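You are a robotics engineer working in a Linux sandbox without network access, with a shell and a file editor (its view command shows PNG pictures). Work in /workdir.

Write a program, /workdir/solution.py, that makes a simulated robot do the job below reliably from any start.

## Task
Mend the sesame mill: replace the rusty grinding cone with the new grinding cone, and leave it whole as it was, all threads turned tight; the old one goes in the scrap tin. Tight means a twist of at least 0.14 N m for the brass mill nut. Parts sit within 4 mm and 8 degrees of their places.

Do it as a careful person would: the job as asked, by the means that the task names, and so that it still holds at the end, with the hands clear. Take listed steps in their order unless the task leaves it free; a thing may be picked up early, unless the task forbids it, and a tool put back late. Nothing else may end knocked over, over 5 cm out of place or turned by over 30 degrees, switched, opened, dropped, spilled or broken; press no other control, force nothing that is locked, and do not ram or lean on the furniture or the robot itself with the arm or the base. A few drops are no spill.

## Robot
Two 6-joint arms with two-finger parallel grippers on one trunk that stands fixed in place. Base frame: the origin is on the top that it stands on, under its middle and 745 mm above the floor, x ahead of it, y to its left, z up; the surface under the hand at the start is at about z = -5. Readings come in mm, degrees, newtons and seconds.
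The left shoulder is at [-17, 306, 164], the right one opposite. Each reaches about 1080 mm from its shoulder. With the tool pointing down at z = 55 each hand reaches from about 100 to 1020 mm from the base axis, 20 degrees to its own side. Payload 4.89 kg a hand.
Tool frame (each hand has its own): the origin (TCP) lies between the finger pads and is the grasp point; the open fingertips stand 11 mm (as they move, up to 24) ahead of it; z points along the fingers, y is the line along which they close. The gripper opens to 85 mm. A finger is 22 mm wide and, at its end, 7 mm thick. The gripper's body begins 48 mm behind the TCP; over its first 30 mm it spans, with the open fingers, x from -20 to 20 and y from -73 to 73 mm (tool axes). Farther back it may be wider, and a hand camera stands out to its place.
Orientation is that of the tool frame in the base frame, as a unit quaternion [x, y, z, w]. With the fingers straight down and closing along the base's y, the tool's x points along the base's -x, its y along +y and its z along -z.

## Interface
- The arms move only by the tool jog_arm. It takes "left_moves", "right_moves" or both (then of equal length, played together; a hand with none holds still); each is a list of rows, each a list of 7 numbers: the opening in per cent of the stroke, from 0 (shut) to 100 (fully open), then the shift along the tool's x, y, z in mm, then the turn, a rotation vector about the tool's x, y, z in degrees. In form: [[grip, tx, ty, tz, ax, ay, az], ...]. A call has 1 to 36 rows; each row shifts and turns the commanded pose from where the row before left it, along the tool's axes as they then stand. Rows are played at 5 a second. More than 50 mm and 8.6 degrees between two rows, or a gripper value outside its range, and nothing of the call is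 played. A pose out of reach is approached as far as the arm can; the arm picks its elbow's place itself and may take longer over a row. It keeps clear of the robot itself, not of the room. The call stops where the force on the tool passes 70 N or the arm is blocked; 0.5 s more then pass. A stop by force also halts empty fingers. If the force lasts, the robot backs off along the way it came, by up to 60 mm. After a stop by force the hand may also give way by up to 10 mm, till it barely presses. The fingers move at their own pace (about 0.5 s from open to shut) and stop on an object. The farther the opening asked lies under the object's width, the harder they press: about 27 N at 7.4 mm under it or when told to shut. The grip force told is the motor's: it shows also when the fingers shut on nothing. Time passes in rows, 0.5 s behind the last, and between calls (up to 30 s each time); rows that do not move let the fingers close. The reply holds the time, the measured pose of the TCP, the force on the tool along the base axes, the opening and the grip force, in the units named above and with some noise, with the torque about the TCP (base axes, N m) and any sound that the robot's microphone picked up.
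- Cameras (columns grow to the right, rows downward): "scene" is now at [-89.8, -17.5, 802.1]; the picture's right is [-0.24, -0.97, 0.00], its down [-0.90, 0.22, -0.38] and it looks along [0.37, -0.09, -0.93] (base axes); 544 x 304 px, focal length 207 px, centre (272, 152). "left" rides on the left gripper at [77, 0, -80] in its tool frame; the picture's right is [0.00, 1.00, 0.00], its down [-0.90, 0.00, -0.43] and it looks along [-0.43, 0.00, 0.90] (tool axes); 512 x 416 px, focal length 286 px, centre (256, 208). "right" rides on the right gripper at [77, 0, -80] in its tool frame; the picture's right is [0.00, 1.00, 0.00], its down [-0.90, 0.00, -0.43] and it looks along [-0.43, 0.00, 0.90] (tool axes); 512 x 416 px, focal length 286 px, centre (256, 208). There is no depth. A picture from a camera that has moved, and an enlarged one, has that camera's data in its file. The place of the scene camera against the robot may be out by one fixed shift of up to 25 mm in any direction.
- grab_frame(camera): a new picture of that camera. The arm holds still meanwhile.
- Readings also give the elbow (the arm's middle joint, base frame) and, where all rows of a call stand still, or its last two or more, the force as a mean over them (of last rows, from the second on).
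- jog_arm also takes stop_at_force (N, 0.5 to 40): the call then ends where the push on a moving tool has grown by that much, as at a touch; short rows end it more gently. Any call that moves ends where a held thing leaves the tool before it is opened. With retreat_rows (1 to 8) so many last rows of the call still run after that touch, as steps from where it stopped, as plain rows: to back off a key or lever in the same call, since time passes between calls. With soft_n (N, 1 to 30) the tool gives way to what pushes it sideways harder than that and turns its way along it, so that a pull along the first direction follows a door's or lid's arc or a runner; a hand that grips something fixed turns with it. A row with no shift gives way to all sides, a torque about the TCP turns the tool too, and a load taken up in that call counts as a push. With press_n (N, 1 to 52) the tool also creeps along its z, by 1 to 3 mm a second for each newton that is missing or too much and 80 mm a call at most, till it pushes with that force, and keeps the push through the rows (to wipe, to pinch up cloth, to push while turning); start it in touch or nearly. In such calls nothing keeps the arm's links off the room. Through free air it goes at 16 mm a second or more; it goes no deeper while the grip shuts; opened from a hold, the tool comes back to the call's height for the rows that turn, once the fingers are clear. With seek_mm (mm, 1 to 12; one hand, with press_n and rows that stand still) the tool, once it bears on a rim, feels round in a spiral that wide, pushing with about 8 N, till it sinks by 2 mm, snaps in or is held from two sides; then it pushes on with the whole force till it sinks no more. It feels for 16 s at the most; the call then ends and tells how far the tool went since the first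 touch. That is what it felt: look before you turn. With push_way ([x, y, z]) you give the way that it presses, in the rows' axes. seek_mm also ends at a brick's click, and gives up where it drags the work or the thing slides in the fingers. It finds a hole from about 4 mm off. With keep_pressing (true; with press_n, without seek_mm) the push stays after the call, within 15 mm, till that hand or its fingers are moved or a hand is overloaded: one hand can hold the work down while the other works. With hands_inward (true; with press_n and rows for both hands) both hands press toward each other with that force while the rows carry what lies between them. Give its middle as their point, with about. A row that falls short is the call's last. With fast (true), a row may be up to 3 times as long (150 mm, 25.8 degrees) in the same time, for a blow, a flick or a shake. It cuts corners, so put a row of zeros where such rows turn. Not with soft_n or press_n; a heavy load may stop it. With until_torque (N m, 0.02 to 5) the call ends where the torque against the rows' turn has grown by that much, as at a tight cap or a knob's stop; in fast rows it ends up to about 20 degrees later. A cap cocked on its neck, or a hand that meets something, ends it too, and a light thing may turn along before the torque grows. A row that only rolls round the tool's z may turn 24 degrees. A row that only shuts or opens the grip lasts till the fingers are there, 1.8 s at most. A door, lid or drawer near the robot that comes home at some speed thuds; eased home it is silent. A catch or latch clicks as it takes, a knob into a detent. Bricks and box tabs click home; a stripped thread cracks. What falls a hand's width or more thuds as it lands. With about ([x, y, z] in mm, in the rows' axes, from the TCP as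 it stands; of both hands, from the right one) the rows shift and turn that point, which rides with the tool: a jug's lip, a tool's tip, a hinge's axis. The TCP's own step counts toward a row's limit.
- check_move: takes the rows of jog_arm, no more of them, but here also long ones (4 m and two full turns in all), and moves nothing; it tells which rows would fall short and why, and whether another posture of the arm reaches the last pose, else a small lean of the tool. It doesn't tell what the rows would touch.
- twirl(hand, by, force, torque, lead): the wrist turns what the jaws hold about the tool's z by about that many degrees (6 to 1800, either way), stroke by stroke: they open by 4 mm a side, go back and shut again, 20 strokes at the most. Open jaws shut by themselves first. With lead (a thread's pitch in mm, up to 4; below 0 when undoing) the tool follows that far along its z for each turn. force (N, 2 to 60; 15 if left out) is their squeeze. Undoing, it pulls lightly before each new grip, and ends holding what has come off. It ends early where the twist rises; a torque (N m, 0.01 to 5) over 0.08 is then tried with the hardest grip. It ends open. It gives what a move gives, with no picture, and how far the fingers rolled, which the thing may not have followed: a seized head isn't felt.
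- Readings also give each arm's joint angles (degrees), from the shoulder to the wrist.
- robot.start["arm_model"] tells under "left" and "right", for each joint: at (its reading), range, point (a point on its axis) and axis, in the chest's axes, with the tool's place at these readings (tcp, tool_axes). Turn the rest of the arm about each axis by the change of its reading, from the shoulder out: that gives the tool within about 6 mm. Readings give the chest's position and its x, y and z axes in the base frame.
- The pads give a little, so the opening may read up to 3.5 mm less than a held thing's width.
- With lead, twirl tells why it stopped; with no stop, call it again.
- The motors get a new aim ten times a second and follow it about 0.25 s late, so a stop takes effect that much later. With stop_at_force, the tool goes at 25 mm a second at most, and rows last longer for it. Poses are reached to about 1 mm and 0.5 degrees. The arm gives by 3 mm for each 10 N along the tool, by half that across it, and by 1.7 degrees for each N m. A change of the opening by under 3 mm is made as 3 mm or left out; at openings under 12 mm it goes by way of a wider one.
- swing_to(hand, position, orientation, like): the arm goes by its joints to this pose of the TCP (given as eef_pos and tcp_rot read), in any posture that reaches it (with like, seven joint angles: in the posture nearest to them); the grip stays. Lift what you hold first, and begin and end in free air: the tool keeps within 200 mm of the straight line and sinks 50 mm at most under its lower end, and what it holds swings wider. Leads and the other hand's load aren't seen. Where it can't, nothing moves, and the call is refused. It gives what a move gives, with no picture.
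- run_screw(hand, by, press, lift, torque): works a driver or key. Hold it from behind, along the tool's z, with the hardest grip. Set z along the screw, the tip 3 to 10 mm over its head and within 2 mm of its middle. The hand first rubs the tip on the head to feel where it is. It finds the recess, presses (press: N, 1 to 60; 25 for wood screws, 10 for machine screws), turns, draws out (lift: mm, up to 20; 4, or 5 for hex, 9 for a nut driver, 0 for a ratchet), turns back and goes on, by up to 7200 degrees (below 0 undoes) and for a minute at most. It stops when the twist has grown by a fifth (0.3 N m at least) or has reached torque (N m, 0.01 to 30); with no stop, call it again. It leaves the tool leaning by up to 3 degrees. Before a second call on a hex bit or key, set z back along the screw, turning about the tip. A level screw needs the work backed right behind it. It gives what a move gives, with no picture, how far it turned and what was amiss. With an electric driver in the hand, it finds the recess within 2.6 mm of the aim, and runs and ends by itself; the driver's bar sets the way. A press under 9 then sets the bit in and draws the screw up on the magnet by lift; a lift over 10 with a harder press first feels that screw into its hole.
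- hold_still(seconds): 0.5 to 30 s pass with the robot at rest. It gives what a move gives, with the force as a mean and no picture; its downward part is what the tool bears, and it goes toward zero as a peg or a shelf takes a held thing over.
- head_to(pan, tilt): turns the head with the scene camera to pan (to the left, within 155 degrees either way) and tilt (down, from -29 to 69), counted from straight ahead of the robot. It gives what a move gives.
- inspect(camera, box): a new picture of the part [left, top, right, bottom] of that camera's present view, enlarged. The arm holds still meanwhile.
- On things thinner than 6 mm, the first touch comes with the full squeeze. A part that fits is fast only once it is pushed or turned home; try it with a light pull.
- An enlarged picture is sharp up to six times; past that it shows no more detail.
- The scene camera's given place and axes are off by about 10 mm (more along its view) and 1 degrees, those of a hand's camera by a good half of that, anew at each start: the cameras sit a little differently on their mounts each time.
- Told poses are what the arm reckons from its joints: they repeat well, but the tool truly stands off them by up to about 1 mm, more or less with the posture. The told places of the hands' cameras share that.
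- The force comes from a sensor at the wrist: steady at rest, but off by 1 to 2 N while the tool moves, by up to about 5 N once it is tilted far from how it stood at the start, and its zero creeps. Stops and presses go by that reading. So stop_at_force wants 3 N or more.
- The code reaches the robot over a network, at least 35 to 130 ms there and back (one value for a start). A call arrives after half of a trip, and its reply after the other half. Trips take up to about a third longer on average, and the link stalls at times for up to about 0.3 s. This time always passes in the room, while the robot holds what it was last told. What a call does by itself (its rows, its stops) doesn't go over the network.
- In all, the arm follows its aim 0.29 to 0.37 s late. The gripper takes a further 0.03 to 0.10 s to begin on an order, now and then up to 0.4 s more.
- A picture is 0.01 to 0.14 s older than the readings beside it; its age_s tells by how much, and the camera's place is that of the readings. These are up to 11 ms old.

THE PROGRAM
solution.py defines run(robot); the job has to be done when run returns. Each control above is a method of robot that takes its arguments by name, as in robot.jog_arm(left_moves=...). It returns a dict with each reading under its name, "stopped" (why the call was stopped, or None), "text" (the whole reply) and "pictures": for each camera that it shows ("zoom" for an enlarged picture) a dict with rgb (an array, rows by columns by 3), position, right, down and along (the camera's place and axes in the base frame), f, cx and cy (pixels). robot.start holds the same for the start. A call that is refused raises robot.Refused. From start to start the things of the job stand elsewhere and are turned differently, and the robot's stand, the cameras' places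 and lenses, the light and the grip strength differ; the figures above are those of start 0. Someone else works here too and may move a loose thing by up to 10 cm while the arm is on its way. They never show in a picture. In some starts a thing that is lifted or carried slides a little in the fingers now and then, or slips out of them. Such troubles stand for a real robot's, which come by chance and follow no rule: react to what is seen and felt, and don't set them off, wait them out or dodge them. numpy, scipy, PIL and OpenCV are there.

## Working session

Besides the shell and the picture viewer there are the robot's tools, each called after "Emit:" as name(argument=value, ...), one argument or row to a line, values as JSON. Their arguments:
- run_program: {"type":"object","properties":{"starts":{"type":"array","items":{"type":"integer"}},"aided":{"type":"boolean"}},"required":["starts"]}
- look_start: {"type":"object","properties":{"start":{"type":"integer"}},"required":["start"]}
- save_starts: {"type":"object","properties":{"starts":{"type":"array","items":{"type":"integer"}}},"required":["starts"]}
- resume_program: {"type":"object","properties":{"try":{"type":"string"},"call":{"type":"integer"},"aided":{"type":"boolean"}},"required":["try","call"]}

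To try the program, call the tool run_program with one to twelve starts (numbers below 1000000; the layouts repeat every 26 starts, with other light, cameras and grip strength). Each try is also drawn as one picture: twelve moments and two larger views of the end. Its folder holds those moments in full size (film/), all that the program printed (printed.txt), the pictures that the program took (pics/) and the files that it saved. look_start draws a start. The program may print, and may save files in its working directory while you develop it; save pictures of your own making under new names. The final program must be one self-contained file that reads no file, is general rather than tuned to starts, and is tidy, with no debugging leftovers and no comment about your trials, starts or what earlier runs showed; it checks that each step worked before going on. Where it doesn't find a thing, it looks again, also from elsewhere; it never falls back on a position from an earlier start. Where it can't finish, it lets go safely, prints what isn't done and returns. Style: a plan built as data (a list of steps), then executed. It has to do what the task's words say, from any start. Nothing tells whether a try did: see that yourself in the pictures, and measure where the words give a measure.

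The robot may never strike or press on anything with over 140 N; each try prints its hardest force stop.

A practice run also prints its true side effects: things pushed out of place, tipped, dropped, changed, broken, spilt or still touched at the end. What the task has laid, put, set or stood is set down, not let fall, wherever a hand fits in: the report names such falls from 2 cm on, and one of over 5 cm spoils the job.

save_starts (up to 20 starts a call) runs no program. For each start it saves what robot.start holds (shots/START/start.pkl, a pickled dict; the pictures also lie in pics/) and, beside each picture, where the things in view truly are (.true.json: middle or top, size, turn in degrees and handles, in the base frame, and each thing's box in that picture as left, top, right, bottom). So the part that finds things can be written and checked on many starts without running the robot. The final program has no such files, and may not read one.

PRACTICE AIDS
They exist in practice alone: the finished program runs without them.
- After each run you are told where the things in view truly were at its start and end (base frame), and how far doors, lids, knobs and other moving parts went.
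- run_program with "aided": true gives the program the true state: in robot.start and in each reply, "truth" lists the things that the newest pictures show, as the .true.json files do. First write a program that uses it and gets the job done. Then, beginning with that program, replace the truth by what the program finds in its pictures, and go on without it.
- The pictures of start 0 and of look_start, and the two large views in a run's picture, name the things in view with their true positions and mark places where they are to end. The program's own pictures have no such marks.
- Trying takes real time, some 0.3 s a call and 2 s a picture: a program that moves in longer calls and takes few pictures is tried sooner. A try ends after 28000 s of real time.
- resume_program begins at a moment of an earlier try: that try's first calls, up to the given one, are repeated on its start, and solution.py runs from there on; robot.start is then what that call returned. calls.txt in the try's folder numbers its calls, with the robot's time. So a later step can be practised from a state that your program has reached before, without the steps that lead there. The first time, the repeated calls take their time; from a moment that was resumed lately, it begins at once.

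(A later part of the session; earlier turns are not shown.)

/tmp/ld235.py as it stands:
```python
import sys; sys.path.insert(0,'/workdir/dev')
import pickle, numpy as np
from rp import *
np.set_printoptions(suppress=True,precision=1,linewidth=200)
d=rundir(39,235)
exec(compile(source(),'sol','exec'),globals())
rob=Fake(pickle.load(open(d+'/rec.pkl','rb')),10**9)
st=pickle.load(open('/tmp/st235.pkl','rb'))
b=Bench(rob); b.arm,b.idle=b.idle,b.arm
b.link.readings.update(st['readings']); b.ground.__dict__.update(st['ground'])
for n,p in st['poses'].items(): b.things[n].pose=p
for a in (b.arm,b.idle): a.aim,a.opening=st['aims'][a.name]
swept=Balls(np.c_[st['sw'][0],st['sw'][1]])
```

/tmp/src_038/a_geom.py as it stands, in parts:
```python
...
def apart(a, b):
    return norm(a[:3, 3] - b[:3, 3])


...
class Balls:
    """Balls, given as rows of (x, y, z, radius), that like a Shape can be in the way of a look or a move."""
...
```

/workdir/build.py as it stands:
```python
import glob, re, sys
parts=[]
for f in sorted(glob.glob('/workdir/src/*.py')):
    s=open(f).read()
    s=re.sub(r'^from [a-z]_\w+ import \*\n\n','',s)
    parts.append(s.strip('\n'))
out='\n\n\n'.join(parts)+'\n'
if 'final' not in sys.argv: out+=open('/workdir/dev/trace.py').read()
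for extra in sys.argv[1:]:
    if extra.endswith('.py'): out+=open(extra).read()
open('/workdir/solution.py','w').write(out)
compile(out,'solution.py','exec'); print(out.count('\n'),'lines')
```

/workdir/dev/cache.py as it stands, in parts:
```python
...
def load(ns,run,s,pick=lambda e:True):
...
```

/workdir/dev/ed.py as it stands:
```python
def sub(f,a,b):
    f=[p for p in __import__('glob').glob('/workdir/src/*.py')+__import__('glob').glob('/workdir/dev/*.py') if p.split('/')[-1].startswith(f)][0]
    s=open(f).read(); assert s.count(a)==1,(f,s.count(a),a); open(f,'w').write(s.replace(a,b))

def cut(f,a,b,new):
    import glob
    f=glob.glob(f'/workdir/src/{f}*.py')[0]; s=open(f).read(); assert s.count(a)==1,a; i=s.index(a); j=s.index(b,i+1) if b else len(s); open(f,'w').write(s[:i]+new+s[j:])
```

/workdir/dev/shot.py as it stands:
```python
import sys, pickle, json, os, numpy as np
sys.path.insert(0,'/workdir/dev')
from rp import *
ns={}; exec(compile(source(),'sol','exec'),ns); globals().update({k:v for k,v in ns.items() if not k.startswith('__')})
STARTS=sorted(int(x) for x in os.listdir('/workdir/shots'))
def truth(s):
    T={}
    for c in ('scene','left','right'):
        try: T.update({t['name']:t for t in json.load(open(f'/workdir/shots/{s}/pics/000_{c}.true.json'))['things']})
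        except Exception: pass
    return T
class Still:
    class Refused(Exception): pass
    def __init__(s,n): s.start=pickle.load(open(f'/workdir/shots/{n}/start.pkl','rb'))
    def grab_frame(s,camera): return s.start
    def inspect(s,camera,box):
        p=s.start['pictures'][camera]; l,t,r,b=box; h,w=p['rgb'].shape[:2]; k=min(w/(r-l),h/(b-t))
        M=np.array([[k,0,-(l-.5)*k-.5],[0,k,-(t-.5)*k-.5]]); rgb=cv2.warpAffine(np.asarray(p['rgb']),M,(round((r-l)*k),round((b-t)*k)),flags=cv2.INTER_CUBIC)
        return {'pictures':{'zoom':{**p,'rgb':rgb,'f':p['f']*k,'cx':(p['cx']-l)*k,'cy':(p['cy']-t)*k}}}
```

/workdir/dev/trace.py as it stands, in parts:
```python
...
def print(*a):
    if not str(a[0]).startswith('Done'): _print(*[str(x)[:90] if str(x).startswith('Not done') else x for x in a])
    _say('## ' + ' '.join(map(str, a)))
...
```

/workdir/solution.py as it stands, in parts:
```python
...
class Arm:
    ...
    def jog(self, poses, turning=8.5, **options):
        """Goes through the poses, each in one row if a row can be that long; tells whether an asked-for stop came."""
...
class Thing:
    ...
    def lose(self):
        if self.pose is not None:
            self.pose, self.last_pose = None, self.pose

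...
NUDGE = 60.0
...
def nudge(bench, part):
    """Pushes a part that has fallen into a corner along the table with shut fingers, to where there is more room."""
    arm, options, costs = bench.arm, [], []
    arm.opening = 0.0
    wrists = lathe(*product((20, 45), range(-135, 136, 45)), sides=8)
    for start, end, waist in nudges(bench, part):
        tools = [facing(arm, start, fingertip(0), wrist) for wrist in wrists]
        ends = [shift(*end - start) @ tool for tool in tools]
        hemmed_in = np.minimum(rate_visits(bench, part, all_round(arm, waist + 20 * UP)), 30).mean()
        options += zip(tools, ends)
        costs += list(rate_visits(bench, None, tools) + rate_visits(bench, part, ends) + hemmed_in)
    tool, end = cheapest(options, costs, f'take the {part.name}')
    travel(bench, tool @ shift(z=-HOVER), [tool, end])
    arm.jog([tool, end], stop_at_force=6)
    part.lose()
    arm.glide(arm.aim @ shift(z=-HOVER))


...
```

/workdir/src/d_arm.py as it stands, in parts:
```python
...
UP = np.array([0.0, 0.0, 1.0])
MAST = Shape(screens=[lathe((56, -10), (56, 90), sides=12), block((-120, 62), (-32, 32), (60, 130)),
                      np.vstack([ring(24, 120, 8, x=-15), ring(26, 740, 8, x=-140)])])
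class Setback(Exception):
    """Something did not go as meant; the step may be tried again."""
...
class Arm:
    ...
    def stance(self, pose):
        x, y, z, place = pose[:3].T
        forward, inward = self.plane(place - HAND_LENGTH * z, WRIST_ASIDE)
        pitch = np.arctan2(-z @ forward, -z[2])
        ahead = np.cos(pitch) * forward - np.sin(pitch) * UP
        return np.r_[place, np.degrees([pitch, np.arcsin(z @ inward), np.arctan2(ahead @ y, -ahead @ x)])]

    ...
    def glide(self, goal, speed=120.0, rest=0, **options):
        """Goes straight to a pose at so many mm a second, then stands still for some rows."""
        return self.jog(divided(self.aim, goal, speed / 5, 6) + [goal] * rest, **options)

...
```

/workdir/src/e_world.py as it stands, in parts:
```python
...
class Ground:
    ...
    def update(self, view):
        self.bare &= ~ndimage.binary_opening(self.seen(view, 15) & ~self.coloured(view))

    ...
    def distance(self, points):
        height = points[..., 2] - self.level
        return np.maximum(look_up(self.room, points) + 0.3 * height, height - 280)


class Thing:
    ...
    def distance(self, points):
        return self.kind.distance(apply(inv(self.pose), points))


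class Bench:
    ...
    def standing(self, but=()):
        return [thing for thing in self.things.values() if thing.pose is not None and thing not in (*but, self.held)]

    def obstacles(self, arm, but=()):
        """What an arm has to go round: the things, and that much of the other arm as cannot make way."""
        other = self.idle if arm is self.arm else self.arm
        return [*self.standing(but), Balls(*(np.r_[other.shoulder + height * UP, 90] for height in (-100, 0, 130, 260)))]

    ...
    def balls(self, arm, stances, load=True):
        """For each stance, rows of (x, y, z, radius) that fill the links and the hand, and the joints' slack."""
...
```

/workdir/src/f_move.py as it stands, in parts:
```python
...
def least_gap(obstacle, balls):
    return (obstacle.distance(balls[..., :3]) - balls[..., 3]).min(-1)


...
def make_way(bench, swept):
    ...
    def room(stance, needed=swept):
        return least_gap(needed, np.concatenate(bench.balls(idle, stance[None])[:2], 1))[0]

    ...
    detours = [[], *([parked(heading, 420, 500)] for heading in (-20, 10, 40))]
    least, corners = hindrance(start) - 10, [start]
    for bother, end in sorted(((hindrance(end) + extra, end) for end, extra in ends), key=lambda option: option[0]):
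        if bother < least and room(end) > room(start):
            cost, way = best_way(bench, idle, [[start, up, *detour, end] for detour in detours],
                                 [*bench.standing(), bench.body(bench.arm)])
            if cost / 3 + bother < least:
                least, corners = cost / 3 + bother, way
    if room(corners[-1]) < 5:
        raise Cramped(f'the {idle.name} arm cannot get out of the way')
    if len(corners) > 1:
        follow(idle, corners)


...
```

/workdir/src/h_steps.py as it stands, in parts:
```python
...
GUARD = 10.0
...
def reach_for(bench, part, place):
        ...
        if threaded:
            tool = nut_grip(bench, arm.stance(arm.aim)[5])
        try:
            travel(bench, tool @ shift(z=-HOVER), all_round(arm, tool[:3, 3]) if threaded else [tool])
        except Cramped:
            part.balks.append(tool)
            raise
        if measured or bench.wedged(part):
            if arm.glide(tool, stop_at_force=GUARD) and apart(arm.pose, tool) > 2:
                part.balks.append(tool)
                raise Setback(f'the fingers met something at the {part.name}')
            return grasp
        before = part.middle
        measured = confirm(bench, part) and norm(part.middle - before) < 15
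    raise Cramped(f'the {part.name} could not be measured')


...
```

```bash
cd /workdir && grep -h "out of reach" runs/038_start{231,251}/log.txt runs/036_start{22,25}/log.txt | sed 's/F\[.*approached as far as the arm can//' | cut -c1-220; cat > /tmp/t.py <<'E'
exec(open('/tmp/ld235.py').read())
rec=pickle.load(open('/workdir/runs/041_start235/rec.pkl','rb'))
for i,(n,k,rep) in enumerate(rec):
    if not isinstance(rep,dict): continue
    b.link.readings.update({a:v for a,v in rep.items() if a!='pictures'})
    if 'would meet' in rep.get('text',''):
        for a in (b.arm,b.idle): a.opening=a.width
        A,B=(np.concatenate(b.balls(a,a.stance(a.pose)[None])[:2],1)[0] for a in (b.arm,b.idle))
        D=cdist(A[:,:3],B[:,:3])-A[:,3:]-B[:,3]; o=np.argsort(D.ravel())[:4]
        print(i,b.arm.stance(b.arm.pose),b.idle.stance(b.idle.pose)[:3],rep['text'].split('would meet')[1][:16],[(*map(int,np.unravel_index(j,D.shape)),round(D.ravel()[j])) for j in o],'mast',round(least_gap(MAST,A[2:])),(MAST.distance(A[2:,:3])-A[2:,3]).argmin()+2,len(A))
E
OMP_NUM_THREADS=1 python /tmp/t.py
```

```text
     #321 t628.9 jog_ l26 g52  [317.3, -224.5, 59.6] : row 25 (row 25: the arm would meet the robot's body; short by 6.0 mm and 2.0 degrees)"]
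     #231 t443.9 jog_ l17 g52  [320.9, -252.2, 92.9] : row 15 (row 15: the arm would meet the robot's body; short by 15.0 mm and 5.0 degrees)"]
     #232 t445.7 jog_ l7 g52  [321.0, -251.8, 138.1] : row 5 (row 5: the arm would meet the robot's body; short by 11.0 mm and 0.0 degrees)"]
     #331 t721.9 jog_ r4 g0  [84.7, -307.6, 39.7] : row 3 (row 3: the arm would meet the robot's body; short by 12.0 mm and 0.0 degrees)"]
     #192 t357.4 jog_ l4 g0 {'stop_at_force': 6} [208.2, 311.1, 79.6] : row 1 (row 1: the arm would meet the robot's body; short by 18.0 mm and 0.0 degrees)"]
     #198 t376.1 jog_ l4 g0 {'stop_at_force': 6} [208.3, 311.8, 85.6] : row 1 (row 1: the arm would meet the robot's body; short by 24.0 mm and 0.0 degrees)"]
     #204 t394.0 jog_ l4 g0 {'stop_at_force': 6} [208.0, 311.9, 84.9] : row 1 (row 1: the arm would meet the robot's body; short by 23.0 mm and 0.0 degrees)"]
     #211 t413.5 jog_ l4 g0 {'stop_at_force': 6} [208.5, 311.8, 84.5] : row 1 (row 1: the arm would meet the robot's body; short by 23.0 mm and 0.0 degrees)"]
     #217 t430.7 jog_ l4 g0 {'stop_at_force': 6} [207.7, 311.7, 83.3] : row 1 (row 1: the arm would meet the robot's body; short by 21.0 mm and 0.0 degrees)"]
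     #223 t448.0 jog_ l4 g0 {'stop_at_force': 6} [207.7, 311.6, 84.5] : row 1 (row 1: the arm would meet the robot's body; short by 23.0 mm and 0.0 degrees)"]
     #230 t468.1 jog_ l4 g0 {'stop_at_force': 6} [207.8, 311.3, 83.1] : row 1 (row 1: the arm would meet the robot's body; short by 21.0 mm and 0.0 degrees)"]
     #236 t485.8 jog_ l4 g0 {'stop_at_force': 6} [207.9, 310.9, 84.0] : row 1 (row 1: the arm would meet the robot's body; short by 21.0 mm and 0.0 degrees)"]
     #243 t505.6 jog_ l4 g0 {'stop_at_force': 6} [208.5, 312.0, 84.3] : row 1 (row 1: the arm would meet the robot's body; short by 22.0 mm and 0.0 degrees)"]
     #250 t525.1 jog_ l4 g0 {'stop_at_force': 6} [207.9, 311.7, 84.5] : row 1 (row 1: the arm would meet the robot's body; short by 22.0 mm and 0.0 degrees)"]
     #256 t542.3 jog_ l4 g0 {'stop_at_force': 6} [207.1, 311.4, 83.1] : row 1 (row 1: the arm would meet the robot's body; short by 21.0 mm and 0.0 degrees)"]
     #262 t559.0 jog_ l4 g0 {'stop_at_force': 6} [208.0, 312.4, 83.2] : row 1 (row 1: the arm would meet the robot's body; short by 21.0 mm and 0.0 degrees)"]
     #269 t578.2 jog_ l4 g0 {'stop_at_force': 6} [208.0, 312.0, 83.7] : row 1 (row 1: the arm would meet the robot's body; short by 21.0 mm and 0.0 degrees)"]
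     #276 t597.4 jog_ l4 g0 {'stop_at_force': 6} [207.7, 312.0, 83.4] : row 1 (row 1: the arm would meet the robot's body; short by 21.0 mm and 0.0 degrees)"]
     #282 t614.3 jog_ l4 g0 {'stop_at_force': 6} [208.1, 312.0, 86.1] : row 1 (row 1: the arm would meet the robot's body; short by 24.0 mm and 0.0 degrees)"]
     #288 t631.2 jog_ l4 g0 {'stop_at_force': 6} [208.2, 311.2, 83.3] : row 1 (row 1: the arm would meet the robot's body; short by 21.0 mm and 0.0 degrees)"]
     #294 t648.1 jog_ l4 g0 {'stop_at_force': 6} [208.7, 311.9, 85.5] : row 1 (row 1: the arm would meet the robot's body; short by 24.0 mm and 0.0 degrees)"]
     #300 t664.5 jog_ l4 g0 {'stop_at_force': 6} [208.1, 311.8, 84.3] : row 1 (row 1: the arm would meet the robot's body; short by 23.0 mm and 0.0 degrees)"]
     #307 t683.3 jog_ l4 g0 {'stop_at_force': 6} [208.2, 311.1, 84.1] : row 1 (row 1: the arm would meet the robot's body; short by 22.0 mm and 0.0 degrees)"]
     #313 t700.2 jog_ l4 g0 {'stop_at_force': 6} [208.7, 311.5, 86.2] : row 1 (row 1: the arm would meet the robot's body; short by 24.0 mm and 0.0 degrees)"]
     #319 t717.0 jog_ l4 g0 {'stop_at_force': 6} [207.5, 311.2, 83.0] : row 1 (row 1: the arm would meet the robot's body; short by 21.0 mm and 0.0 degrees)"]
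     #326 t735.9 jog_ l4 g0 {'stop_at_force': 6} [207.8, 311.0, 84.1] : row 1 (row 1: the arm would meet the robot's body; short by 21.0 mm and 0.0 degrees)"]
     #333 t754.8 jog_ l4 g0 {'stop_at_force': 6} [207.7, 312.1, 84.5] : row 1 (row 1: the arm would meet the robot's body; short by 22.0 mm and 0.0 degrees)"]
     #340 t773.4 jog_ l4 g0 {'stop_at_force': 6} [208.2, 312.0, 84.3] : row 1 (row 1: the arm would meet the robot's body; short by 23.0 mm and 0.0 degrees)"]
     #347 t792.5 jog_ l4 g0 {'stop_at_force': 6} [207.9, 311.3, 85.1] : row 1 (row 1: the arm would meet the robot's body; short by 23.0 mm and 0.0 degrees)"]
     #354 t811.2 jog_ l4 g0 {'stop_at_force': 6} [207.9, 311.2, 83.1] : row 1 (row 1: the arm would meet the robot's body; short by 21.0 mm and 0.0 degrees)"]
     #360 t827.9 jog_ l4 g0 {'stop_at_force': 6} [207.5, 311.3, 82.5] : row 1 (row 1: the arm would meet the robot's body; short by 20.0 mm and 0.0 degrees)"]
     #366 t844.8 jog_ l4 g0 {'stop_at_force': 6} [208.4, 311.7, 84.7] : row 1 (row 1: the arm would meet the robot's body; short by 23.0 mm and 0.0 degrees)"]
     #373 t863.8 jog_ l4 g0 {'stop_at_force': 6} [207.7, 311.9, 84.5] : row 1 (row 1: the arm would meet the robot's body; short by 23.0 mm and 0.0 degrees)"]
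     #379 t880.4 jog_ l4 g0 {'stop_at_force': 6} [208.2, 311.6, 84.3] : row 1 (row 1: the arm would meet the robot's body; short by 23.0 mm and 0.0 degrees)"]
     #386 t899.3 jog_ l4 g0 {'stop_at_force': 6} [208.0, 312.0, 84.4] : row 1 (row 1: the arm would meet the robot's body; short by 23.0 mm and 0.0 degrees)"]
     #392 t915.7 jog_ l4 g0 {'stop_at_force': 6} [207.9, 311.7, 83.9] : row 1 (row 1: the arm would meet the robot's body; short by 23.0 mm and 0.0 degrees)"]
     #398 t932.4 jog_ l4 g0 {'stop_at_force': 6} [208.5, 311.4, 84.8] : row 1 (row 1: the arm would meet the robot's body; short by 22.0 mm and 0.0 degrees)"]
     #404 t949.4 jog_ l4 g0 {'stop_at_force': 6} [207.8, 311.5, 84.1] : row 1 (row 1: the arm would meet the robot's body; short by 23.0 mm and 0.0 degrees)"]
     #410 t966.0 jog_ l4 g0 {'stop_at_force': 6} [207.5, 312.0, 84.7] : row 1 (row 1: the arm would meet the robot's body; short by 23.0 mm and 0.0 degrees)"]
     #416 t982.5 jog_ l4 g0 {'stop_at_force': 6} [208.1, 311.4, 83.3] : row 1 (row 1: the arm would meet the robot's body; short by 21.0 mm and 0.0 degrees)"]
     #424 t1003.1 jog_ l4 g0 {'stop_at_force': 6} [208.3, 312.3, 85.6] : row 1 (row 1: the arm would meet the robot's body; short by 24.0 mm and 0.0 degrees)"]
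     #430 t1019.9 jog_ l4 g0 {'stop_at_force': 6} [207.5, 311.7, 84.4] : row 1 (row 1: the arm would meet the robot's body; short by 23.0 mm and 0.0 degrees)"]
     #436 t1036.2 jog_ l4 g0 {'stop_at_force': 6} [207.3, 311.4, 83.9] : row 1 (row 1: the arm would meet the robot's body; short by 22.0 mm and 0.0 degrees)"]
     #442 t1052.9 jog_ l4 g0 {'stop_at_force': 6} [207.8, 311.7, 84.7] : row 1 (row 1: the arm would meet the robot's body; short by 23.0 mm and 0.0 degrees)"]
     #448 t1069.8 jog_ l4 g0 {'stop_at_force': 6} [207.1, 311.9, 83.1] : row 1 (row 1: the arm would meet the robot's body; short by 21.0 mm and 0.0 degrees)"]
     #455 t1088.5 jog_ l4 g0 {'stop_at_force': 6} [208.4, 311.9, 84.0] : row 1 (row 1: the arm would meet the robot's body; short by 22.0 mm and 0.0 degrees)"]
     #463 t1109.4 jog_ l4 g0 {'stop_at_force': 6} [207.9, 311.3, 84.7] : row 1 (row 1: the arm would meet the robot's body; short by 22.0 mm and 0.0 degrees)"]
     #470 t1127.8 jog_ l4 g0 {'stop_at_force': 6} [208.3, 311.1, 83.9] : row 1 (row 1: the arm would meet the robot's body; short by 22.0 mm and 0.0 degrees)"]
     #476 t1144.4 jog_ l4 g0 {'stop_at_force': 6} [208.1, 311.9, 84.7] : row 1 (row 1: the arm would meet the robot's body; short by 23.0 mm and 0.0 degrees)"]
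     #482 t1161.0 jog_ l4 g0 {'stop_at_force': 6} [208.1, 311.9, 84.6] : row 1 (row 1: the arm would meet the robot's body; short by 23.0 mm and 0.0 degrees)"]
     #488 t1177.5 jog_ l4 g0 {'stop_at_force': 6} [208.4, 311.5, 84.6] : row 1 (row 1: the arm would meet the robot's body; short by 22.0 mm and 0.0 degrees)"]
     #494 t1194.2 jog_ l4 g0 {'stop_at_force': 6} [208.6, 311.7, 85.8] : row 1 (row 1: the arm would meet the robot's body; short by 24.0 mm and 0.0 degrees)"]
     #502 t1215.5 jog_ l4 g0 {'stop_at_force': 6} [208.9, 312.5, 85.5] : row 1 (row 1: the arm would meet the robot's body; short by 24.0 mm and 0.0 degrees)"]
     #508 t1232.6 jog_ l4 g0 {'stop_at_force': 6} [207.8, 310.6, 83.5] : row 1 (row 1: the arm would meet the robot's body; short by 21.0 mm and 0.0 degrees)"]
     #514 t1249.9 jog_ l4 g0 {'stop_at_force': 6} [207.9, 311.9, 84.7] : row 1 (row 1: the arm would meet the robot's body; short by 23.0 mm and 0.0 degrees)"]
     #521 t1269.7 jog_ l4 g0 {'stop_at_force': 6} [207.9, 311.2, 84.7] : row 1 (row 1: the arm would meet the robot's body; short by 23.0 mm and 0.0 degrees)"]
     #528 t1289.9 jog_ l4 g0 {'stop_at_force': 6} [208.1, 311.2, 82.8] : row 1 (row 1: the arm would meet the robot's body; short by 21.0 mm and 0.0 degrees)"]
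     #534 t1307.2 jog_ l4 g0 {'stop_at_force': 6} [208.1, 311.7, 83.9] : row 1 (row 1: the arm would meet the robot's body; short by 22.0 mm and 0.0 degrees)"]
5 [ -22.8 -325.4   96.1  -12.7   -8.2  -32.9] [-101.2 -275.4  709.8]  the other arm;  [(41, 2, 26), (41, 3, 28), (40, 2, 31), (42, 2, 34)] mast 53 19 49
18 [ -19.3 -325.    91.8  -13.7   -6.   -22. ] [-101.2 -275.4  709.8]  the robot's bod [(26, 0, 29), (27, 0, 33), (41, 2, 33), (42, 2, 35)] mast 58 19 49
31 [ -19.7 -325.1   93.3  -14.3   -5.6  -21.2] [-101.2 -275.4  709.8]  the robot's bod [(26, 0, 29), (27, 0, 33), (41, 2, 34), (42, 2, 36)] mast 58 19 49
43 [ -22.6 -325.5   97.5  -12.6   -8.4  -32.5] [-101.2 -275.4  709.8]  the other arm;  [(41, 2, 26), (41, 3, 28), (40, 2, 30), (42, 2, 34)] mast 53 19 49
44 [ -22.5 -325.4   97.3  -12.6   -8.2  -32.4] [-101.2 -275.4  709.8]  the other arm;  [(41, 2, 26), (41, 3, 28), (40, 2, 30), (42, 2, 34)] mast 54 19 49
53 [ -23.7 -326.5  120.4  -12.2   -9.5  -38.9] [-101.2 -275.4  709.8]  the other arm;  [(41, 2, 20), (40, 2, 20), (41, 3, 22), (40, 3, 30)] mast 53 19 49
65 [ -19.6 -326.6   88.8  -14.    -6.3  -24.3] [-101.2 -275.4  709.8]  the robot's bod [(26, 0, 28), (41, 2, 31), (27, 0, 32), (42, 2, 34)] mast 57 19 49
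81 [ -26.5 -328.3  202.3  -10.8  -11.4  -47. ] [-101.2 -275.6  709.8]  the other arm;  [(34, 2, 19), (35, 2, 23), (41, 9, 26), (38, 2, 26)] mast 54 19 49
```

```bash
cd /workdir && python - <<'E'
import sys; sys.path.insert(0,'dev')
from ed import *
sub('e_',"""        return [*self.standing(but), Balls(*(np.r_[other.shoulder + height * UP, 90] for height in (-100, 0, 130, 260)))]""",
"""        column = (np.r_[other.shoulder + z * UP, radius] for z, radius in ((-110, 105), (0, 95), (130, 90), (260, 90)))
        return [*self.standing(but), Balls(*column)]""")
sub('f_',"    if room(corners[-1]) < 5:","    if room(corners[-1]) < 15:")
sub('h_',"""            if arm.glide(tool, stop_at_force=GUARD) and apart(arm.pose, tool) > 2:
                part.balks.append(tool)
                raise Setback(f'the fingers met something at the {part.name}')""",
"""            touched = arm.glide(tool, stop_at_force=GUARD)
            if apart(arm.pose, tool) > (2 if touched else 5):
                part.balks.append(tool)
                raise Setback(f'the fingers did not get round the {part.name}')""")
E
python build.py; cat dev/slips.py; python dev/slips.py 2>&1 | tail -50 | cut -c1-200
```

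```text
2102 lines
import glob,re,collections
tot=collections.Counter(); sl=collections.defaultdict(list)
for f in sorted(glob.glob('/workdir/runs/0[2-9]*/log.txt')):
    key=last=None
    for l in open(f):
        m=re.match(r'  reach_for\(([a-z ]+), .*t([0-9.]+)\)',l)
        if m: key=(m[1].split()[-1],round(float(m[2]))); tot[key]+=1
        if 'STOP' in l and 'left the tool' in l and key:
            last=(key,f.split('/')[-2].replace('_start',':')+l.split()[0]); sl[key].append(last[1])
        elif l.startswith('## DROP') and last and sl[last[0]] and sl[last[0]][-1]==last[1] and last[1].startswith(f.split('/')[-2].replace('_start',':')+'#'): sl[last[0]].pop(); last=None
for k in sorted(tot): print(k,tot[k],sl[k])
('cone', 45) 1 []
('cone', 60) 2 []
('cone', 75) 3 []
('cone', 90) 4 []
('cone', 120) 15 ['037:225#74', '037:225#86', '037:225#119', '037:225#151']
('cone', 135) 2 []
('cone', 165) 22 []
('cone', 180) 96 ['037:225#283', '038:231#194']
('crank', 15) 1 []
('crank', 45) 1 []
('crank', 60) 2 []
('crank', 75) 2 []
('crank', 90) 4 []
('crank', 105) 1 []
('crank', 120) 10 []
('crank', 135) 10 []
('crank', 165) 3 []
('crank', 180) 124 ['038:241#192']
('nut', 0) 3 []
('nut', 15) 5 []
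('nut', 45) 1 []
('nut', 60) 2 []
('nut', 75) 1 []
('nut', 90) 1 []
('nut', 120) 3 []
('nut', 150) 1 []
('nut', 165) 4 []
('nut', 180) 164 ['038:231#93', '038:231#316', '038:241#422', '038:251#226', '039:235#225']
```

```bash
cd /workdir && for f in runs/037_start225 runs/038_start231 runs/038_start241 runs/038_start251 runs/039_start235; do grep -v "^  match\| inspect \|TRUE\|measure" $f/log.txt | grep -B3 "STOP.*left the tool" | grep "#[0-9]\|travel" | sed 's/ M\[.*STOP/ STOP/; s/ M\[.*//; s/ (left hand.*//; s/ (right hand.*//; s/), \[.*//' | cut -c1-130; echo; done
```

```text
(no output)
```

```bash
cd /workdir && for f in runs/037_start225 runs/038_start231 runs/038_start241 runs/038_start251 runs/039_start235; do grep "jog_" $f/log.txt | grep -B2 "STOP.*left the tool" | sed 's/ F\[.*STOP/ STOP/; s/ F\[.*//; s/ (left hand.*//; s/ (right hand.*//; s/^ *//; s/jog_ //' | tr '\n' '|' | sed 's/|--|/\n/g' | cut -c1-230; echo; done
```

```text
#72 t152.2 l4 g45 {'stop_at_force': 10.0} [327.4, -219.7, 24.1]|#73 t153.5 l2 g0  [326.5, -220.1, 24.0]|#74 t155.0 l4 g0  [326.7, -219.6, 70.4] STOP stopped in row 4
#83 t183.3 l2 g0  [314.0, -218.7, 24.5]|#84 t184.8 l4 g0  [314.0, -218.2, 71.1]|#86 t187.7 l36 g0  [314.0, -218.3, 130.2] STOP stopped in row 3
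#116 t257.3 l2 g0  [344.9, -194.5, 25.4]|#117 t258.8 l4 g0  [344.9, -194.1, 72.5]|#119 t263.1 l27 g0  [365.5, -168.1, 90.9] STOP stopped in row 11
#148 t325.2 l2 g0  [349.5, -168.0, 25.1]|#149 t326.7 l4 g0  [349.5, -167.9, 71.8]|#151 t330.0 l30 g0  [356.8, -161.9, 79.0] STOP stopped in row 5
#281 t592.6 l4 g45 {'stop_at_force': 10.0} [275.8, 89.8, 165.2]|#282 t593.8 l2 g0  [275.8, 89.8, 165.2]|#283 t595.8 l14 g0  [274.9, 90.3, 220.8] STOP stopped in row 6|

#91 t189.8 l4 g30  [184.8, 116.2, 217.1]|#92 t191.1 l2 g0  [184.8, 116.2, 216.9]|#93 t192.5 l4 g0  [184.4, 116.3, 264.0] STOP stopped in row 4
#191 t364.1 l2 g0  [203.3, -74.8, 75.3]|#192 t365.6 l4 g0  [202.8, -74.4, 120.6]|#194 t368.0 l11 g0  [202.7, -74.3, 269.9] STOP stopped in row 5
#314 t606.8 l4 g52 {'stop_at_force': 10.0} [345.6, -99.8, 18.5]|#315 t608.4 l2 g0  [345.6, -99.8, 18.7]|#316 t610.0 l4 g0  [344.9, -99.5, 62.9] STOP stopped in row 4|

#189 t358.8 r2 g0  [390.1, -115.2, 21.5]|#190 t360.3 r4 g0  [390.0, -115.1, 66.4]|#192 t363.4 r14 g0  [303.6, 43.3, 193.0] STOP stopped in row 8
#420 t1100.9 r4 g52 {'stop_at_force': 10.0} [224.3, 20.0, 22.2]|#421 t1102.3 r2 g0  [224.2, 19.9, 22.2]|#422 t1103.8 r4 g0  [224.3, 19.7, 67.0] STOP stopped in row 4|

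#224 t425.4 l4 g52 {'stop_at_force': 10.0} [330.2, -220.2, 24.9]|#225 t426.9 l2 g0  [330.1, -220.2, 24.8]|#226 t428.4 l4 g0  [329.8, -219.8, 69.4] STOP stopped in row 4|

#222 t407.9 l2 g0  [390.0, -220.0, 18.3]|#223 t409.3 l4 g0  [389.9, -219.9, 63.3]|#225 t411.6 l15 g0  [385.6, -213.1, 202.1] STOP stopped in row 6|
```

```bash
cd /workdir && OMP_NUM_THREADS=1 timeout 570 python dev/kin.py $(seq 0 25) 43 69 2>&1 | cut -c1-160
```

```text
(0, 0) n0 212s cpu31 Lnu0/0 Lne15/15 
(1, 0) n0 185s cpu42 Lnu0/0 Lru15/15 
(2, 0) n0 179s cpu34 Lnu0/0 
(3, 0) n0 191s cpu26 Lnu0/0 Lru15/15 
(4, 0) n0 193s cpu45 Lnu0/0 
(5, 0) n0 187s cpu31 Lnu0/0 
(6, 0) n0 199s cpu35 Lnu0/0 
(7, 0) n0 184s cpu29 Rnu0/0 Rru15/15 
(8, 0) n0 182s cpu38 Lnu0/0 
(9, 0) n0 189s cpu39 Lnu0/0 
(10, 0) n0 188s cpu34 Lnu0/0 Lcr15/15 
(11, 0) n0 185s cpu36 Rnu0/0 Rru15/15 
(12, 0) n0 196s cpu30 Rnu0/0 
(13, 0) n0 187s cpu34 Lnu0/0 
(14, 0) n0 194s cpu31 Rnu0/0 Rru15/15 
(15, 0) n0 186s cpu37 Rnu0/0 Rru15/15 
(16, 0) n0 185s cpu30 Lnu0/0 
(17, 0) n0 239s cpu46 Lne75/24 Lne60/60 
(18, 0) n0 193s cpu38 Lnu0/0 
(19, 0) n0 184s cpu31 Rnu0/0 Rru15/15 
(20, 0) n0 183s cpu37 Rnu0/0 
(21, 0) n0 176s cpu38 Lnu0/0 
(22, 0) n0 214s cpu39 Rnu0/0 Rne15/15 
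(23, 0) n0 180s cpu35 Lnu0/0 
(24, 0) n0 187s cpu43 Lnu0/0 
(25, 0) n0 185s cpu39 Lnu0/0 
(43, 0) n0 251s cpu38 Lne105/5 Lne45/45 Lnu15/15 
(69, 0) n0 255s cpu33 Lne60/60 Lnu15/15 
```

```bash
cd /workdir && python - <<'E'
import sys; sys.path.insert(0,'dev')
from ed import *
sub('h_',"""    arm.jog([tool, end], stop_at_force=6)
    part.lose()""","""    arm.jog([tool, end], stop_at_force=6)
    if apart(arm.pose, end) > NUDGE:
        arm.snags.append(arm.stance(tool))
    part.lose()""")
E
python build.py; awk 'length>125 {print FILENAME": "FNR": "length}' src/*.py; python -m pyflakes solution.py 2>&1 | head
```

```text
2104 lines
src/b_models.py: 97: 128
src/b_models.py: 128: 130
src/c_view.py: 285: 128
src/e_world.py: 188: 126
src/g_look.py: 9: 128
src/g_look.py: 112: 126
src/g_look.py: 208: 128
src/h_steps.py: 266: 127
python3.13: No module named pyflakes
```

Emit:
run_program(
  starts=[245,246,247,248,249,250,252,253,254,255,256,257],
)

```text
start 245: the program ran to its end; ended at 638 s after 321 calls; force stops 0; side effects: none; picture: runs/042_start245/film.png
truly, at the start (base frame, mm): sesame mill middle [209.0, 183.0, 93.0], turned -55.0 degrees; new grinding cone middle [275.0, -48.0, 44.0], turned -98.0 degrees; mill crank middle [234.0, 147.0, 182.0], turned -55.0 degrees; brass mill nut middle [209.0, 183.0, 186.0], turned -55.0 degrees; rusty grinding cone middle [209.0, 183.0, 127.0], turned -55.0 degrees; scrap tin top [89.0, -185.0, -2.0], turned -108.0 degrees; sesame mill leaflet middle [486.0, 365.0, 127.0], turned -93.0 degrees
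truly, at the end (base frame, mm): sesame mill middle [209.0, 183.0, 93.0], turned -55.0 degrees; new grinding cone middle [209.0, 182.0, 127.0], turned -57.0 degrees; mill crank middle [233.0, 146.0, 182.0], turned -57.0 degrees; brass mill nut middle [209.0, 183.0, 186.0], turned -40.0 degrees; rusty grinding cone middle [99.0, -175.0, 48.0], turned -78.0 degrees; scrap tin top [89.0, -185.0, -2.0], turned -108.0 degrees; scrap tin middle [89.0, -185.0, 9.0], turned -108.0 degrees
The nut is tight: 0.18 N m.
calls 321 cpu 111

start 246: the program ran to its end; ended at 615 s after 326 calls; force stops 0; side effects: none; picture: runs/042_start246/film.png
truly, at the start (base frame, mm): sesame mill middle [178.0, 148.0, 98.0], turned -64.0 degrees; new grinding cone middle [-2.0, -108.0, 48.0], turned -102.0 degrees; mill crank middle [197.0, 108.0, 186.0], turned -64.0 degrees; brass mill nut middle [178.0, 148.0, 190.0], turned -64.0 degrees; rusty grinding cone middle [178.0, 148.0, 132.0], turned -64.0 degrees; scrap tin top [301.0, -125.0, 2.0], turned -100.0 degrees; sesame mill leaflet middle [485.0, 366.0, 131.0], turned -111.0 degrees; scrap tin middle [301.0, -125.0, 13.0], turned -100.0 degrees
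truly, at the end (base frame, mm): sesame mill middle [178.0, 148.0, 98.0], turned -64.0 degrees; new grinding cone middle [178.0, 148.0, 132.0], turned -155.0 degrees; mill crank middle [197.0, 108.0, 186.0], turned -65.0 degrees; brass mill nut middle [178.0, 148.0, 190.0], turned -40.0 degrees; rusty grinding cone middle [308.0, -114.0, 52.0], turned -100.0 degrees; scrap tin top [301.0, -125.0, 2.0], turned -100.0 degrees; scrap tin middle [301.0, -125.0, 13.0], turned -100.0 degrees
The nut is tight: 0.21 N m.
calls 326 cpu 106

start 247: the program ran to its end; ended at 714 s after 359 calls; force stops 0; side effects: none; picture: runs/042_start247/film.png
truly, at the start (base frame, mm): sesame mill middle [183.0, 64.0, 93.0], turned -67.0 degrees; new grinding cone middle [145.0, -153.0, 44.0], turned 37.0 degrees; mill crank middle [199.0, 24.0, 182.0], turned -67.0 degrees; brass mill nut middle [183.0, 64.0, 186.0], turned -67.0 degrees; rusty grinding cone middle [183.0, 64.0, 127.0], turned -67.0 degrees; scrap tin top [7.0, -191.0, -2.0], turned -66.0 degrees; sesame mill leaflet middle [437.0, 222.0, 126.0], turned -85.0 degrees
truly, at the end (base frame, mm): sesame mill middle [183.0, 64.0, 93.0], turned -67.0 degrees; new grinding cone middle [183.0, 64.0, 127.0], turned 23.0 degrees; mill crank middle [200.0, 24.0, 182.0], turned -67.0 degrees; brass mill nut middle [183.0, 64.0, 186.0], turned -82.0 degrees; rusty grinding cone middle [7.0, -204.0, 48.0], turned -96.0 degrees; scrap tin top [7.0, -191.0, -2.0], turned -66.0 degrees; scrap tin middle [7.0, -191.0, 9.0], turned -66.0 degrees
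Setback: stopped in row 4 (left hand): the held thing left the tool; the commanded pose is now the measured one.
The nut is tight: 0.20 N m.
calls 359 cpu 153

start 248: the program ran to its end; ended at 627 s after 331 calls; force stops 0; side effects: none; picture: runs/042_start248/film.png
truly, at the start (base frame, mm): sesame mill middle [244.0, 197.0, 91.0], turned -142.0 degrees; new grinding cone middle [181.0, -67.0, 41.0], turned 144.0 degrees; mill crank middle [210.0, 170.0, 179.0], turned -142.0 degrees; brass mill nut middle [244.0, 197.0, 183.0], turned -142.0 degrees; rusty grinding cone middle [244.0, 197.0, 124.0], turned -142.0 degrees; scrap tin top [19.0, -154.0, -5.0], turned -80.0 degrees; sesame mill leaflet middle [500.0, 195.0, 124.0], turned -92.0 degrees
truly, at the end (base frame, mm): sesame mill middle [244.0, 197.0, 91.0], turned -142.0 degrees; new grinding cone middle [244.0, 196.0, 124.0], turned 128.0 degrees; mill crank middle [210.0, 170.0, 179.0], turned -142.0 degrees; brass mill nut middle [244.0, 197.0, 183.0], turned -174.0 degrees; rusty grinding cone middle [15.0, -165.0, 45.0], turned -140.0 degrees; scrap tin top [19.0, -154.0, -5.0], turned -80.0 degrees; scrap tin middle [19.0, -154.0, 6.0], turned -80.0 degrees
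The nut is tight: 0.19 N m.
calls 331 cpu 112

start 249: the program ran to its end; ended at 589 s after 315 calls; force stops 0; side effects: none; picture: runs/042_start249/film.png
truly, at the start (base frame, mm): sesame mill middle [220.0, 219.0, 90.0], turned -74.0 degrees; new grinding cone middle [193.0, -51.0, 40.0], turned 108.0 degrees; mill crank middle [232.0, 177.0, 178.0], turned -74.0 degrees; brass mill nut middle [220.0, 219.0, 182.0], turned -74.0 degrees; rusty grinding cone middle [220.0, 219.0, 124.0], turned -74.0 degrees; scrap tin top [94.0, -205.0, -6.0], turned -73.0 degrees; sesame mill leaflet middle [510.0, 402.0, 123.0], turned -85.0 degrees
truly, at the end (base frame, mm): sesame mill middle [220.0, 219.0, 90.0], turned -74.0 degrees; new grinding cone middle [220.0, 219.0, 124.0], turned 106.0 degrees; mill crank middle [233.0, 177.0, 178.0], turned -74.0 degrees; brass mill nut middle [220.0, 219.0, 182.0], turned -46.0 degrees; rusty grinding cone middle [96.0, -192.0, 44.0], turned -103.0 degrees; scrap tin middle [94.0, -205.0, 5.0], turned -73.0 degrees
The nut is tight: 0.20 N m.
calls 315 cpu 116

start 250: the program ran to its end; ended at 612 s after 326 calls; force stops 0; side effects: none; picture: runs/042_start250/film.png
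truly, at the start (base frame, mm): sesame mill middle [169.0, -155.0, 90.0], turned 134.0 degrees; new grinding cone middle [189.0, 32.0, 41.0], turned 143.0 degrees; mill crank middle [139.0, -124.0, 179.0], turned 134.0 degrees; brass mill nut middle [169.0, -155.0, 183.0], turned 134.0 degrees; rusty grinding cone middle [169.0, -155.0, 124.0], turned 134.0 degrees; scrap tin top [309.0, 270.0, -5.0], turned 87.0 degrees
truly, at the end (base frame, mm): sesame mill middle [169.0, -155.0, 90.0], turned 134.0 degrees; new grinding cone middle [169.0, -155.0, 124.0], turned 134.0 degrees; mill crank middle [139.0, -124.0, 179.0], turned 134.0 degrees; brass mill nut middle [169.0, -155.0, 183.0], turned 131.0 degrees; rusty grinding cone middle [314.0, 257.0, 45.0], turned -153.0 degrees; scrap tin top [309.0, 270.0, -5.0], turned 87.0 degrees; scrap tin middle [309.0, 270.0, 6.0], turned 87.0 degrees
The nut is tight: 0.19 N m.
calls 326 cpu 118

start 252: the program ran to its end; ended at 618 s after 327 calls; force stops 0; side effects: none; picture: runs/042_start252/film.png
truly, at the start (base frame, mm): sesame mill middle [221.0, 100.0, 98.0], turned -42.0 degrees; new grinding cone middle [230.0, -133.0, 49.0], turned 147.0 degrees; mill crank middle [253.0, 71.0, 187.0], turned -42.0 degrees; brass mill nut middle [221.0, 100.0, 191.0], turned -42.0 degrees; rusty grinding cone middle [221.0, 100.0, 132.0], turned -42.0 degrees; scrap tin top [188.0, -275.0, 3.0], turned -79.0 degrees; sesame mill leaflet middle [539.0, 247.0, 132.0], turned -95.0 degrees
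truly, at the end (base frame, mm): sesame mill middle [221.0, 100.0, 98.0], turned -42.0 degrees; new grinding cone middle [222.0, 100.0, 132.0], turned 138.0 degrees; mill crank middle [254.0, 71.0, 187.0], turned -42.0 degrees; brass mill nut middle [221.0, 100.0, 191.0], turned -29.0 degrees; rusty grinding cone middle [190.0, -261.0, 53.0], turned -78.0 degrees; scrap tin top [188.0, -275.0, 3.0], turned -79.0 degrees; scrap tin middle [188.0, -275.0, 14.0], turned -79.0 degrees
The nut is tight: 0.18 N m.
calls 327 cpu 118

start 253: the program ran to its end; ended at 591 s after 290 calls; force stops 4, the hardest at 87 N; side effects: none; picture: runs/042_start253/film.png
truly, at the start (base frame, mm): sesame mill middle [197.0, 173.0, 91.0], turned -107.0 degrees; new grinding cone middle [367.0, -109.0, 41.0], turned 111.0 degrees; mill crank middle [185.0, 132.0, 179.0], turned -107.0 degrees; brass mill nut middle [197.0, 173.0, 183.0], turned -107.0 degrees; rusty grinding cone middle [197.0, 173.0, 124.0], turned -107.0 degrees; scrap tin top [78.0, -154.0, -5.0], turned -68.0 degrees; sesame mill leaflet middle [458.0, 269.0, 124.0], turned -73.0 degrees
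truly, at the end (base frame, mm): sesame mill middle [196.0, -204.0, 104.0], turned -52.0 degrees; new grinding cone middle [433.0, -174.0, 15.0], turned 47.0 degrees; mill crank middle [427.0, -242.0, 13.0], turned -150.0 degrees; scrap tin top [25.0, -213.0, -5.0], turned -58.0 degrees
Setback: stopped in row 6 (right hand): the held thing left the tool; the commanded pose is now the measured one.
Setback: stopped in row 25 (right hand): the force on the tool passed its limit at 84 N (the readings are from after the stop); the commanded pose is now the measured one.
Setback: stopped in row 30 (right hand): the force on the tool passed its limit at 87 N (the readings are from after the stop); the commanded pose is now the measured one.
Setback: stopped in row 30 (right hand): the force on the tool passed its limit at 70 N (the readings are from after the stop); the commanded pose is now the measured one.
Setback: stopped in row 26 (right hand): the force on the tool passed its limit at 83 N (the readings are from after the stop); the commanded pose is now the measured one.
Setback: stopped in row 36 (right hand): the held thing left the tool; the commanded pose is now the measured one.
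Setback: the rusty cone is nowhere to be seen.
Setback: the hand has no room to look at the mill.
Setback: the rusty cone is nowhere to be seen.
Setback: the hand has no room to look at the mill.
Not done: put the rusty cone in the scrap tin; fit the new cone; fit the crank; set the nu
calls 290 cpu 233

start 254: the program ran to its end; ended at 621 s after 335 calls; force stops 0; side effects: none; picture: runs/042_start254/film.png
truly, at the start (base frame, mm): sesame mill middle [203.0, 141.0, 95.0], turned -73.0 degrees; new grinding cone middle [272.0, -17.0, 46.0], turned 125.0 degrees; mill crank middle [216.0, 99.0, 183.0], turned -73.0 degrees; brass mill nut middle [203.0, 141.0, 188.0], turned -73.0 degrees; rusty grinding cone middle [203.0, 141.0, 129.0], turned -73.0 degrees; scrap tin top [150.0, -84.0, 0.0], turned -90.0 degrees; sesame mill leaflet middle [446.0, 400.0, 128.0], turned -99.0 degrees; scrap tin middle [150.0, -84.0, 11.0], turned -90.0 degrees
truly, at the end (base frame, mm): sesame mill middle [203.0, 141.0, 95.0], turned -73.0 degrees; new grinding cone middle [204.0, 141.0, 129.0], turned 107.0 degrees; mill crank middle [216.0, 99.0, 183.0], turned -73.0 degrees; brass mill nut middle [203.0, 141.0, 188.0], turned -64.0 degrees; rusty grinding cone middle [156.0, -95.0, 50.0], turned -91.0 degrees; scrap tin top [150.0, -84.0, 0.0], turned -90.0 degrees; scrap tin middle [150.0, -84.0, 11.0], turned -90.0 degrees
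The nut is tight: 0.19 N m.
calls 335 cpu 111

start 255: the program ran to its end; ended at 624 s after 326 calls; force stops 0; side effects: none; picture: runs/042_start255/film.png
truly, at the start (base frame, mm): sesame mill middle [184.0, 54.0, 97.0], turned -136.0 degrees; new grinding cone middle [220.0, -111.0, 48.0], turned 106.0 degrees; mill crank middle [153.0, 24.0, 186.0], turned -136.0 degrees; brass mill nut middle [184.0, 54.0, 190.0], turned -136.0 degrees; rusty grinding cone middle [184.0, 54.0, 131.0], turned -136.0 degrees; scrap tin top [85.0, -220.0, 2.0], turned -113.0 degrees; sesame mill leaflet middle [485.0, 359.0, 131.0], turned -97.0 degrees; shed crock middle [557.0, -460.0, 74.0], turned -91.0 degrees
truly, at the end (base frame, mm): sesame mill middle [184.0, 54.0, 97.0], turned -136.0 degrees; new grinding cone middle [184.0, 54.0, 131.0], turned 134.0 degrees; mill crank middle [154.0, 23.0, 186.0], turned -136.0 degrees; brass mill nut middle [184.0, 54.0, 190.0], turned -141.0 degrees; rusty grinding cone middle [84.0, -207.0, 52.0], turned -173.0 degrees; scrap tin top [85.0, -220.0, 2.0], turned -113.0 degrees; scrap tin middle [85.0, -220.0, 13.0], turned -113.0 degrees
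The nut is tight: 0.19 N m.
calls 326 cpu 111

start 256: the program ran to its end; ended at 630 s after 336 calls; force stops 0; side effects: none; picture: runs/042_start256/film.png
truly, at the start (base frame, mm): sesame mill middle [146.0, 156.0, 98.0], turned -72.0 degrees; new grinding cone middle [100.0, -195.0, 48.0], turned -120.0 degrees; mill crank middle [159.0, 114.0, 186.0], turned -72.0 degrees; brass mill nut middle [146.0, 156.0, 190.0], turned -72.0 degrees; rusty grinding cone middle [146.0, 155.0, 131.0], turned -72.0 degrees; scrap tin top [180.0, -67.0, 2.0], turned -25.0 degrees; sesame mill leaflet middle [391.0, 354.0, 131.0], turned -98.0 degrees
truly, at the end (base frame, mm): sesame mill middle [145.0, 156.0, 98.0], turned -72.0 degrees; new grinding cone middle [146.0, 156.0, 132.0], turned -73.0 degrees; mill crank middle [159.0, 114.0, 186.0], turned -73.0 degrees; brass mill nut middle [145.0, 156.0, 190.0], turned -39.0 degrees; rusty grinding cone middle [192.0, -67.0, 52.0], turned -85.0 degrees; scrap tin top [180.0, -67.0, 2.0], turned -25.0 degrees; scrap tin middle [180.0, -67.0, 13.0], turned -25.0 degrees
Setback: the left hand fell short of its goal.
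The nut is tight: 0.18 N m.
calls 336 cpu 123

start 257: the program ran to its end; ended at 587 s after 314 calls; force stops 0; side effects: none; picture: runs/042_start257/film.png
truly, at the start (base frame, mm): sesame mill middle [185.0, 116.0, 94.0], turned -156.0 degrees; new grinding cone middle [204.0, -74.0, 44.0], turned -92.0 degrees; mill crank middle [145.0, 99.0, 182.0], turned -156.0 degrees; brass mill nut middle [185.0, 116.0, 186.0], turned -156.0 degrees; rusty grinding cone middle [185.0, 116.0, 127.0], turned -156.0 degrees; scrap tin top [79.0, -206.0, -2.0], turned -118.0 degrees; sesame mill leaflet middle [504.0, 324.0, 127.0], turned -103.0 degrees
truly, at the end (base frame, mm): sesame mill middle [185.0, 116.0, 94.0], turned -156.0 degrees; new grinding cone middle [185.0, 116.0, 127.0], turned -66.0 degrees; mill crank middle [146.0, 98.0, 182.0], turned -156.0 degrees; brass mill nut middle [185.0, 116.0, 186.0], turned -150.0 degrees; rusty grinding cone middle [89.0, -198.0, 48.0], turned -179.0 degrees; scrap tin top [79.0, -206.0, -2.0], turned -118.0 degrees; scrap tin middle [79.0, -206.0, 9.0], turned -118.0 degrees
The nut is tight: 0.20 N m.
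calls 314 cpu 105
```

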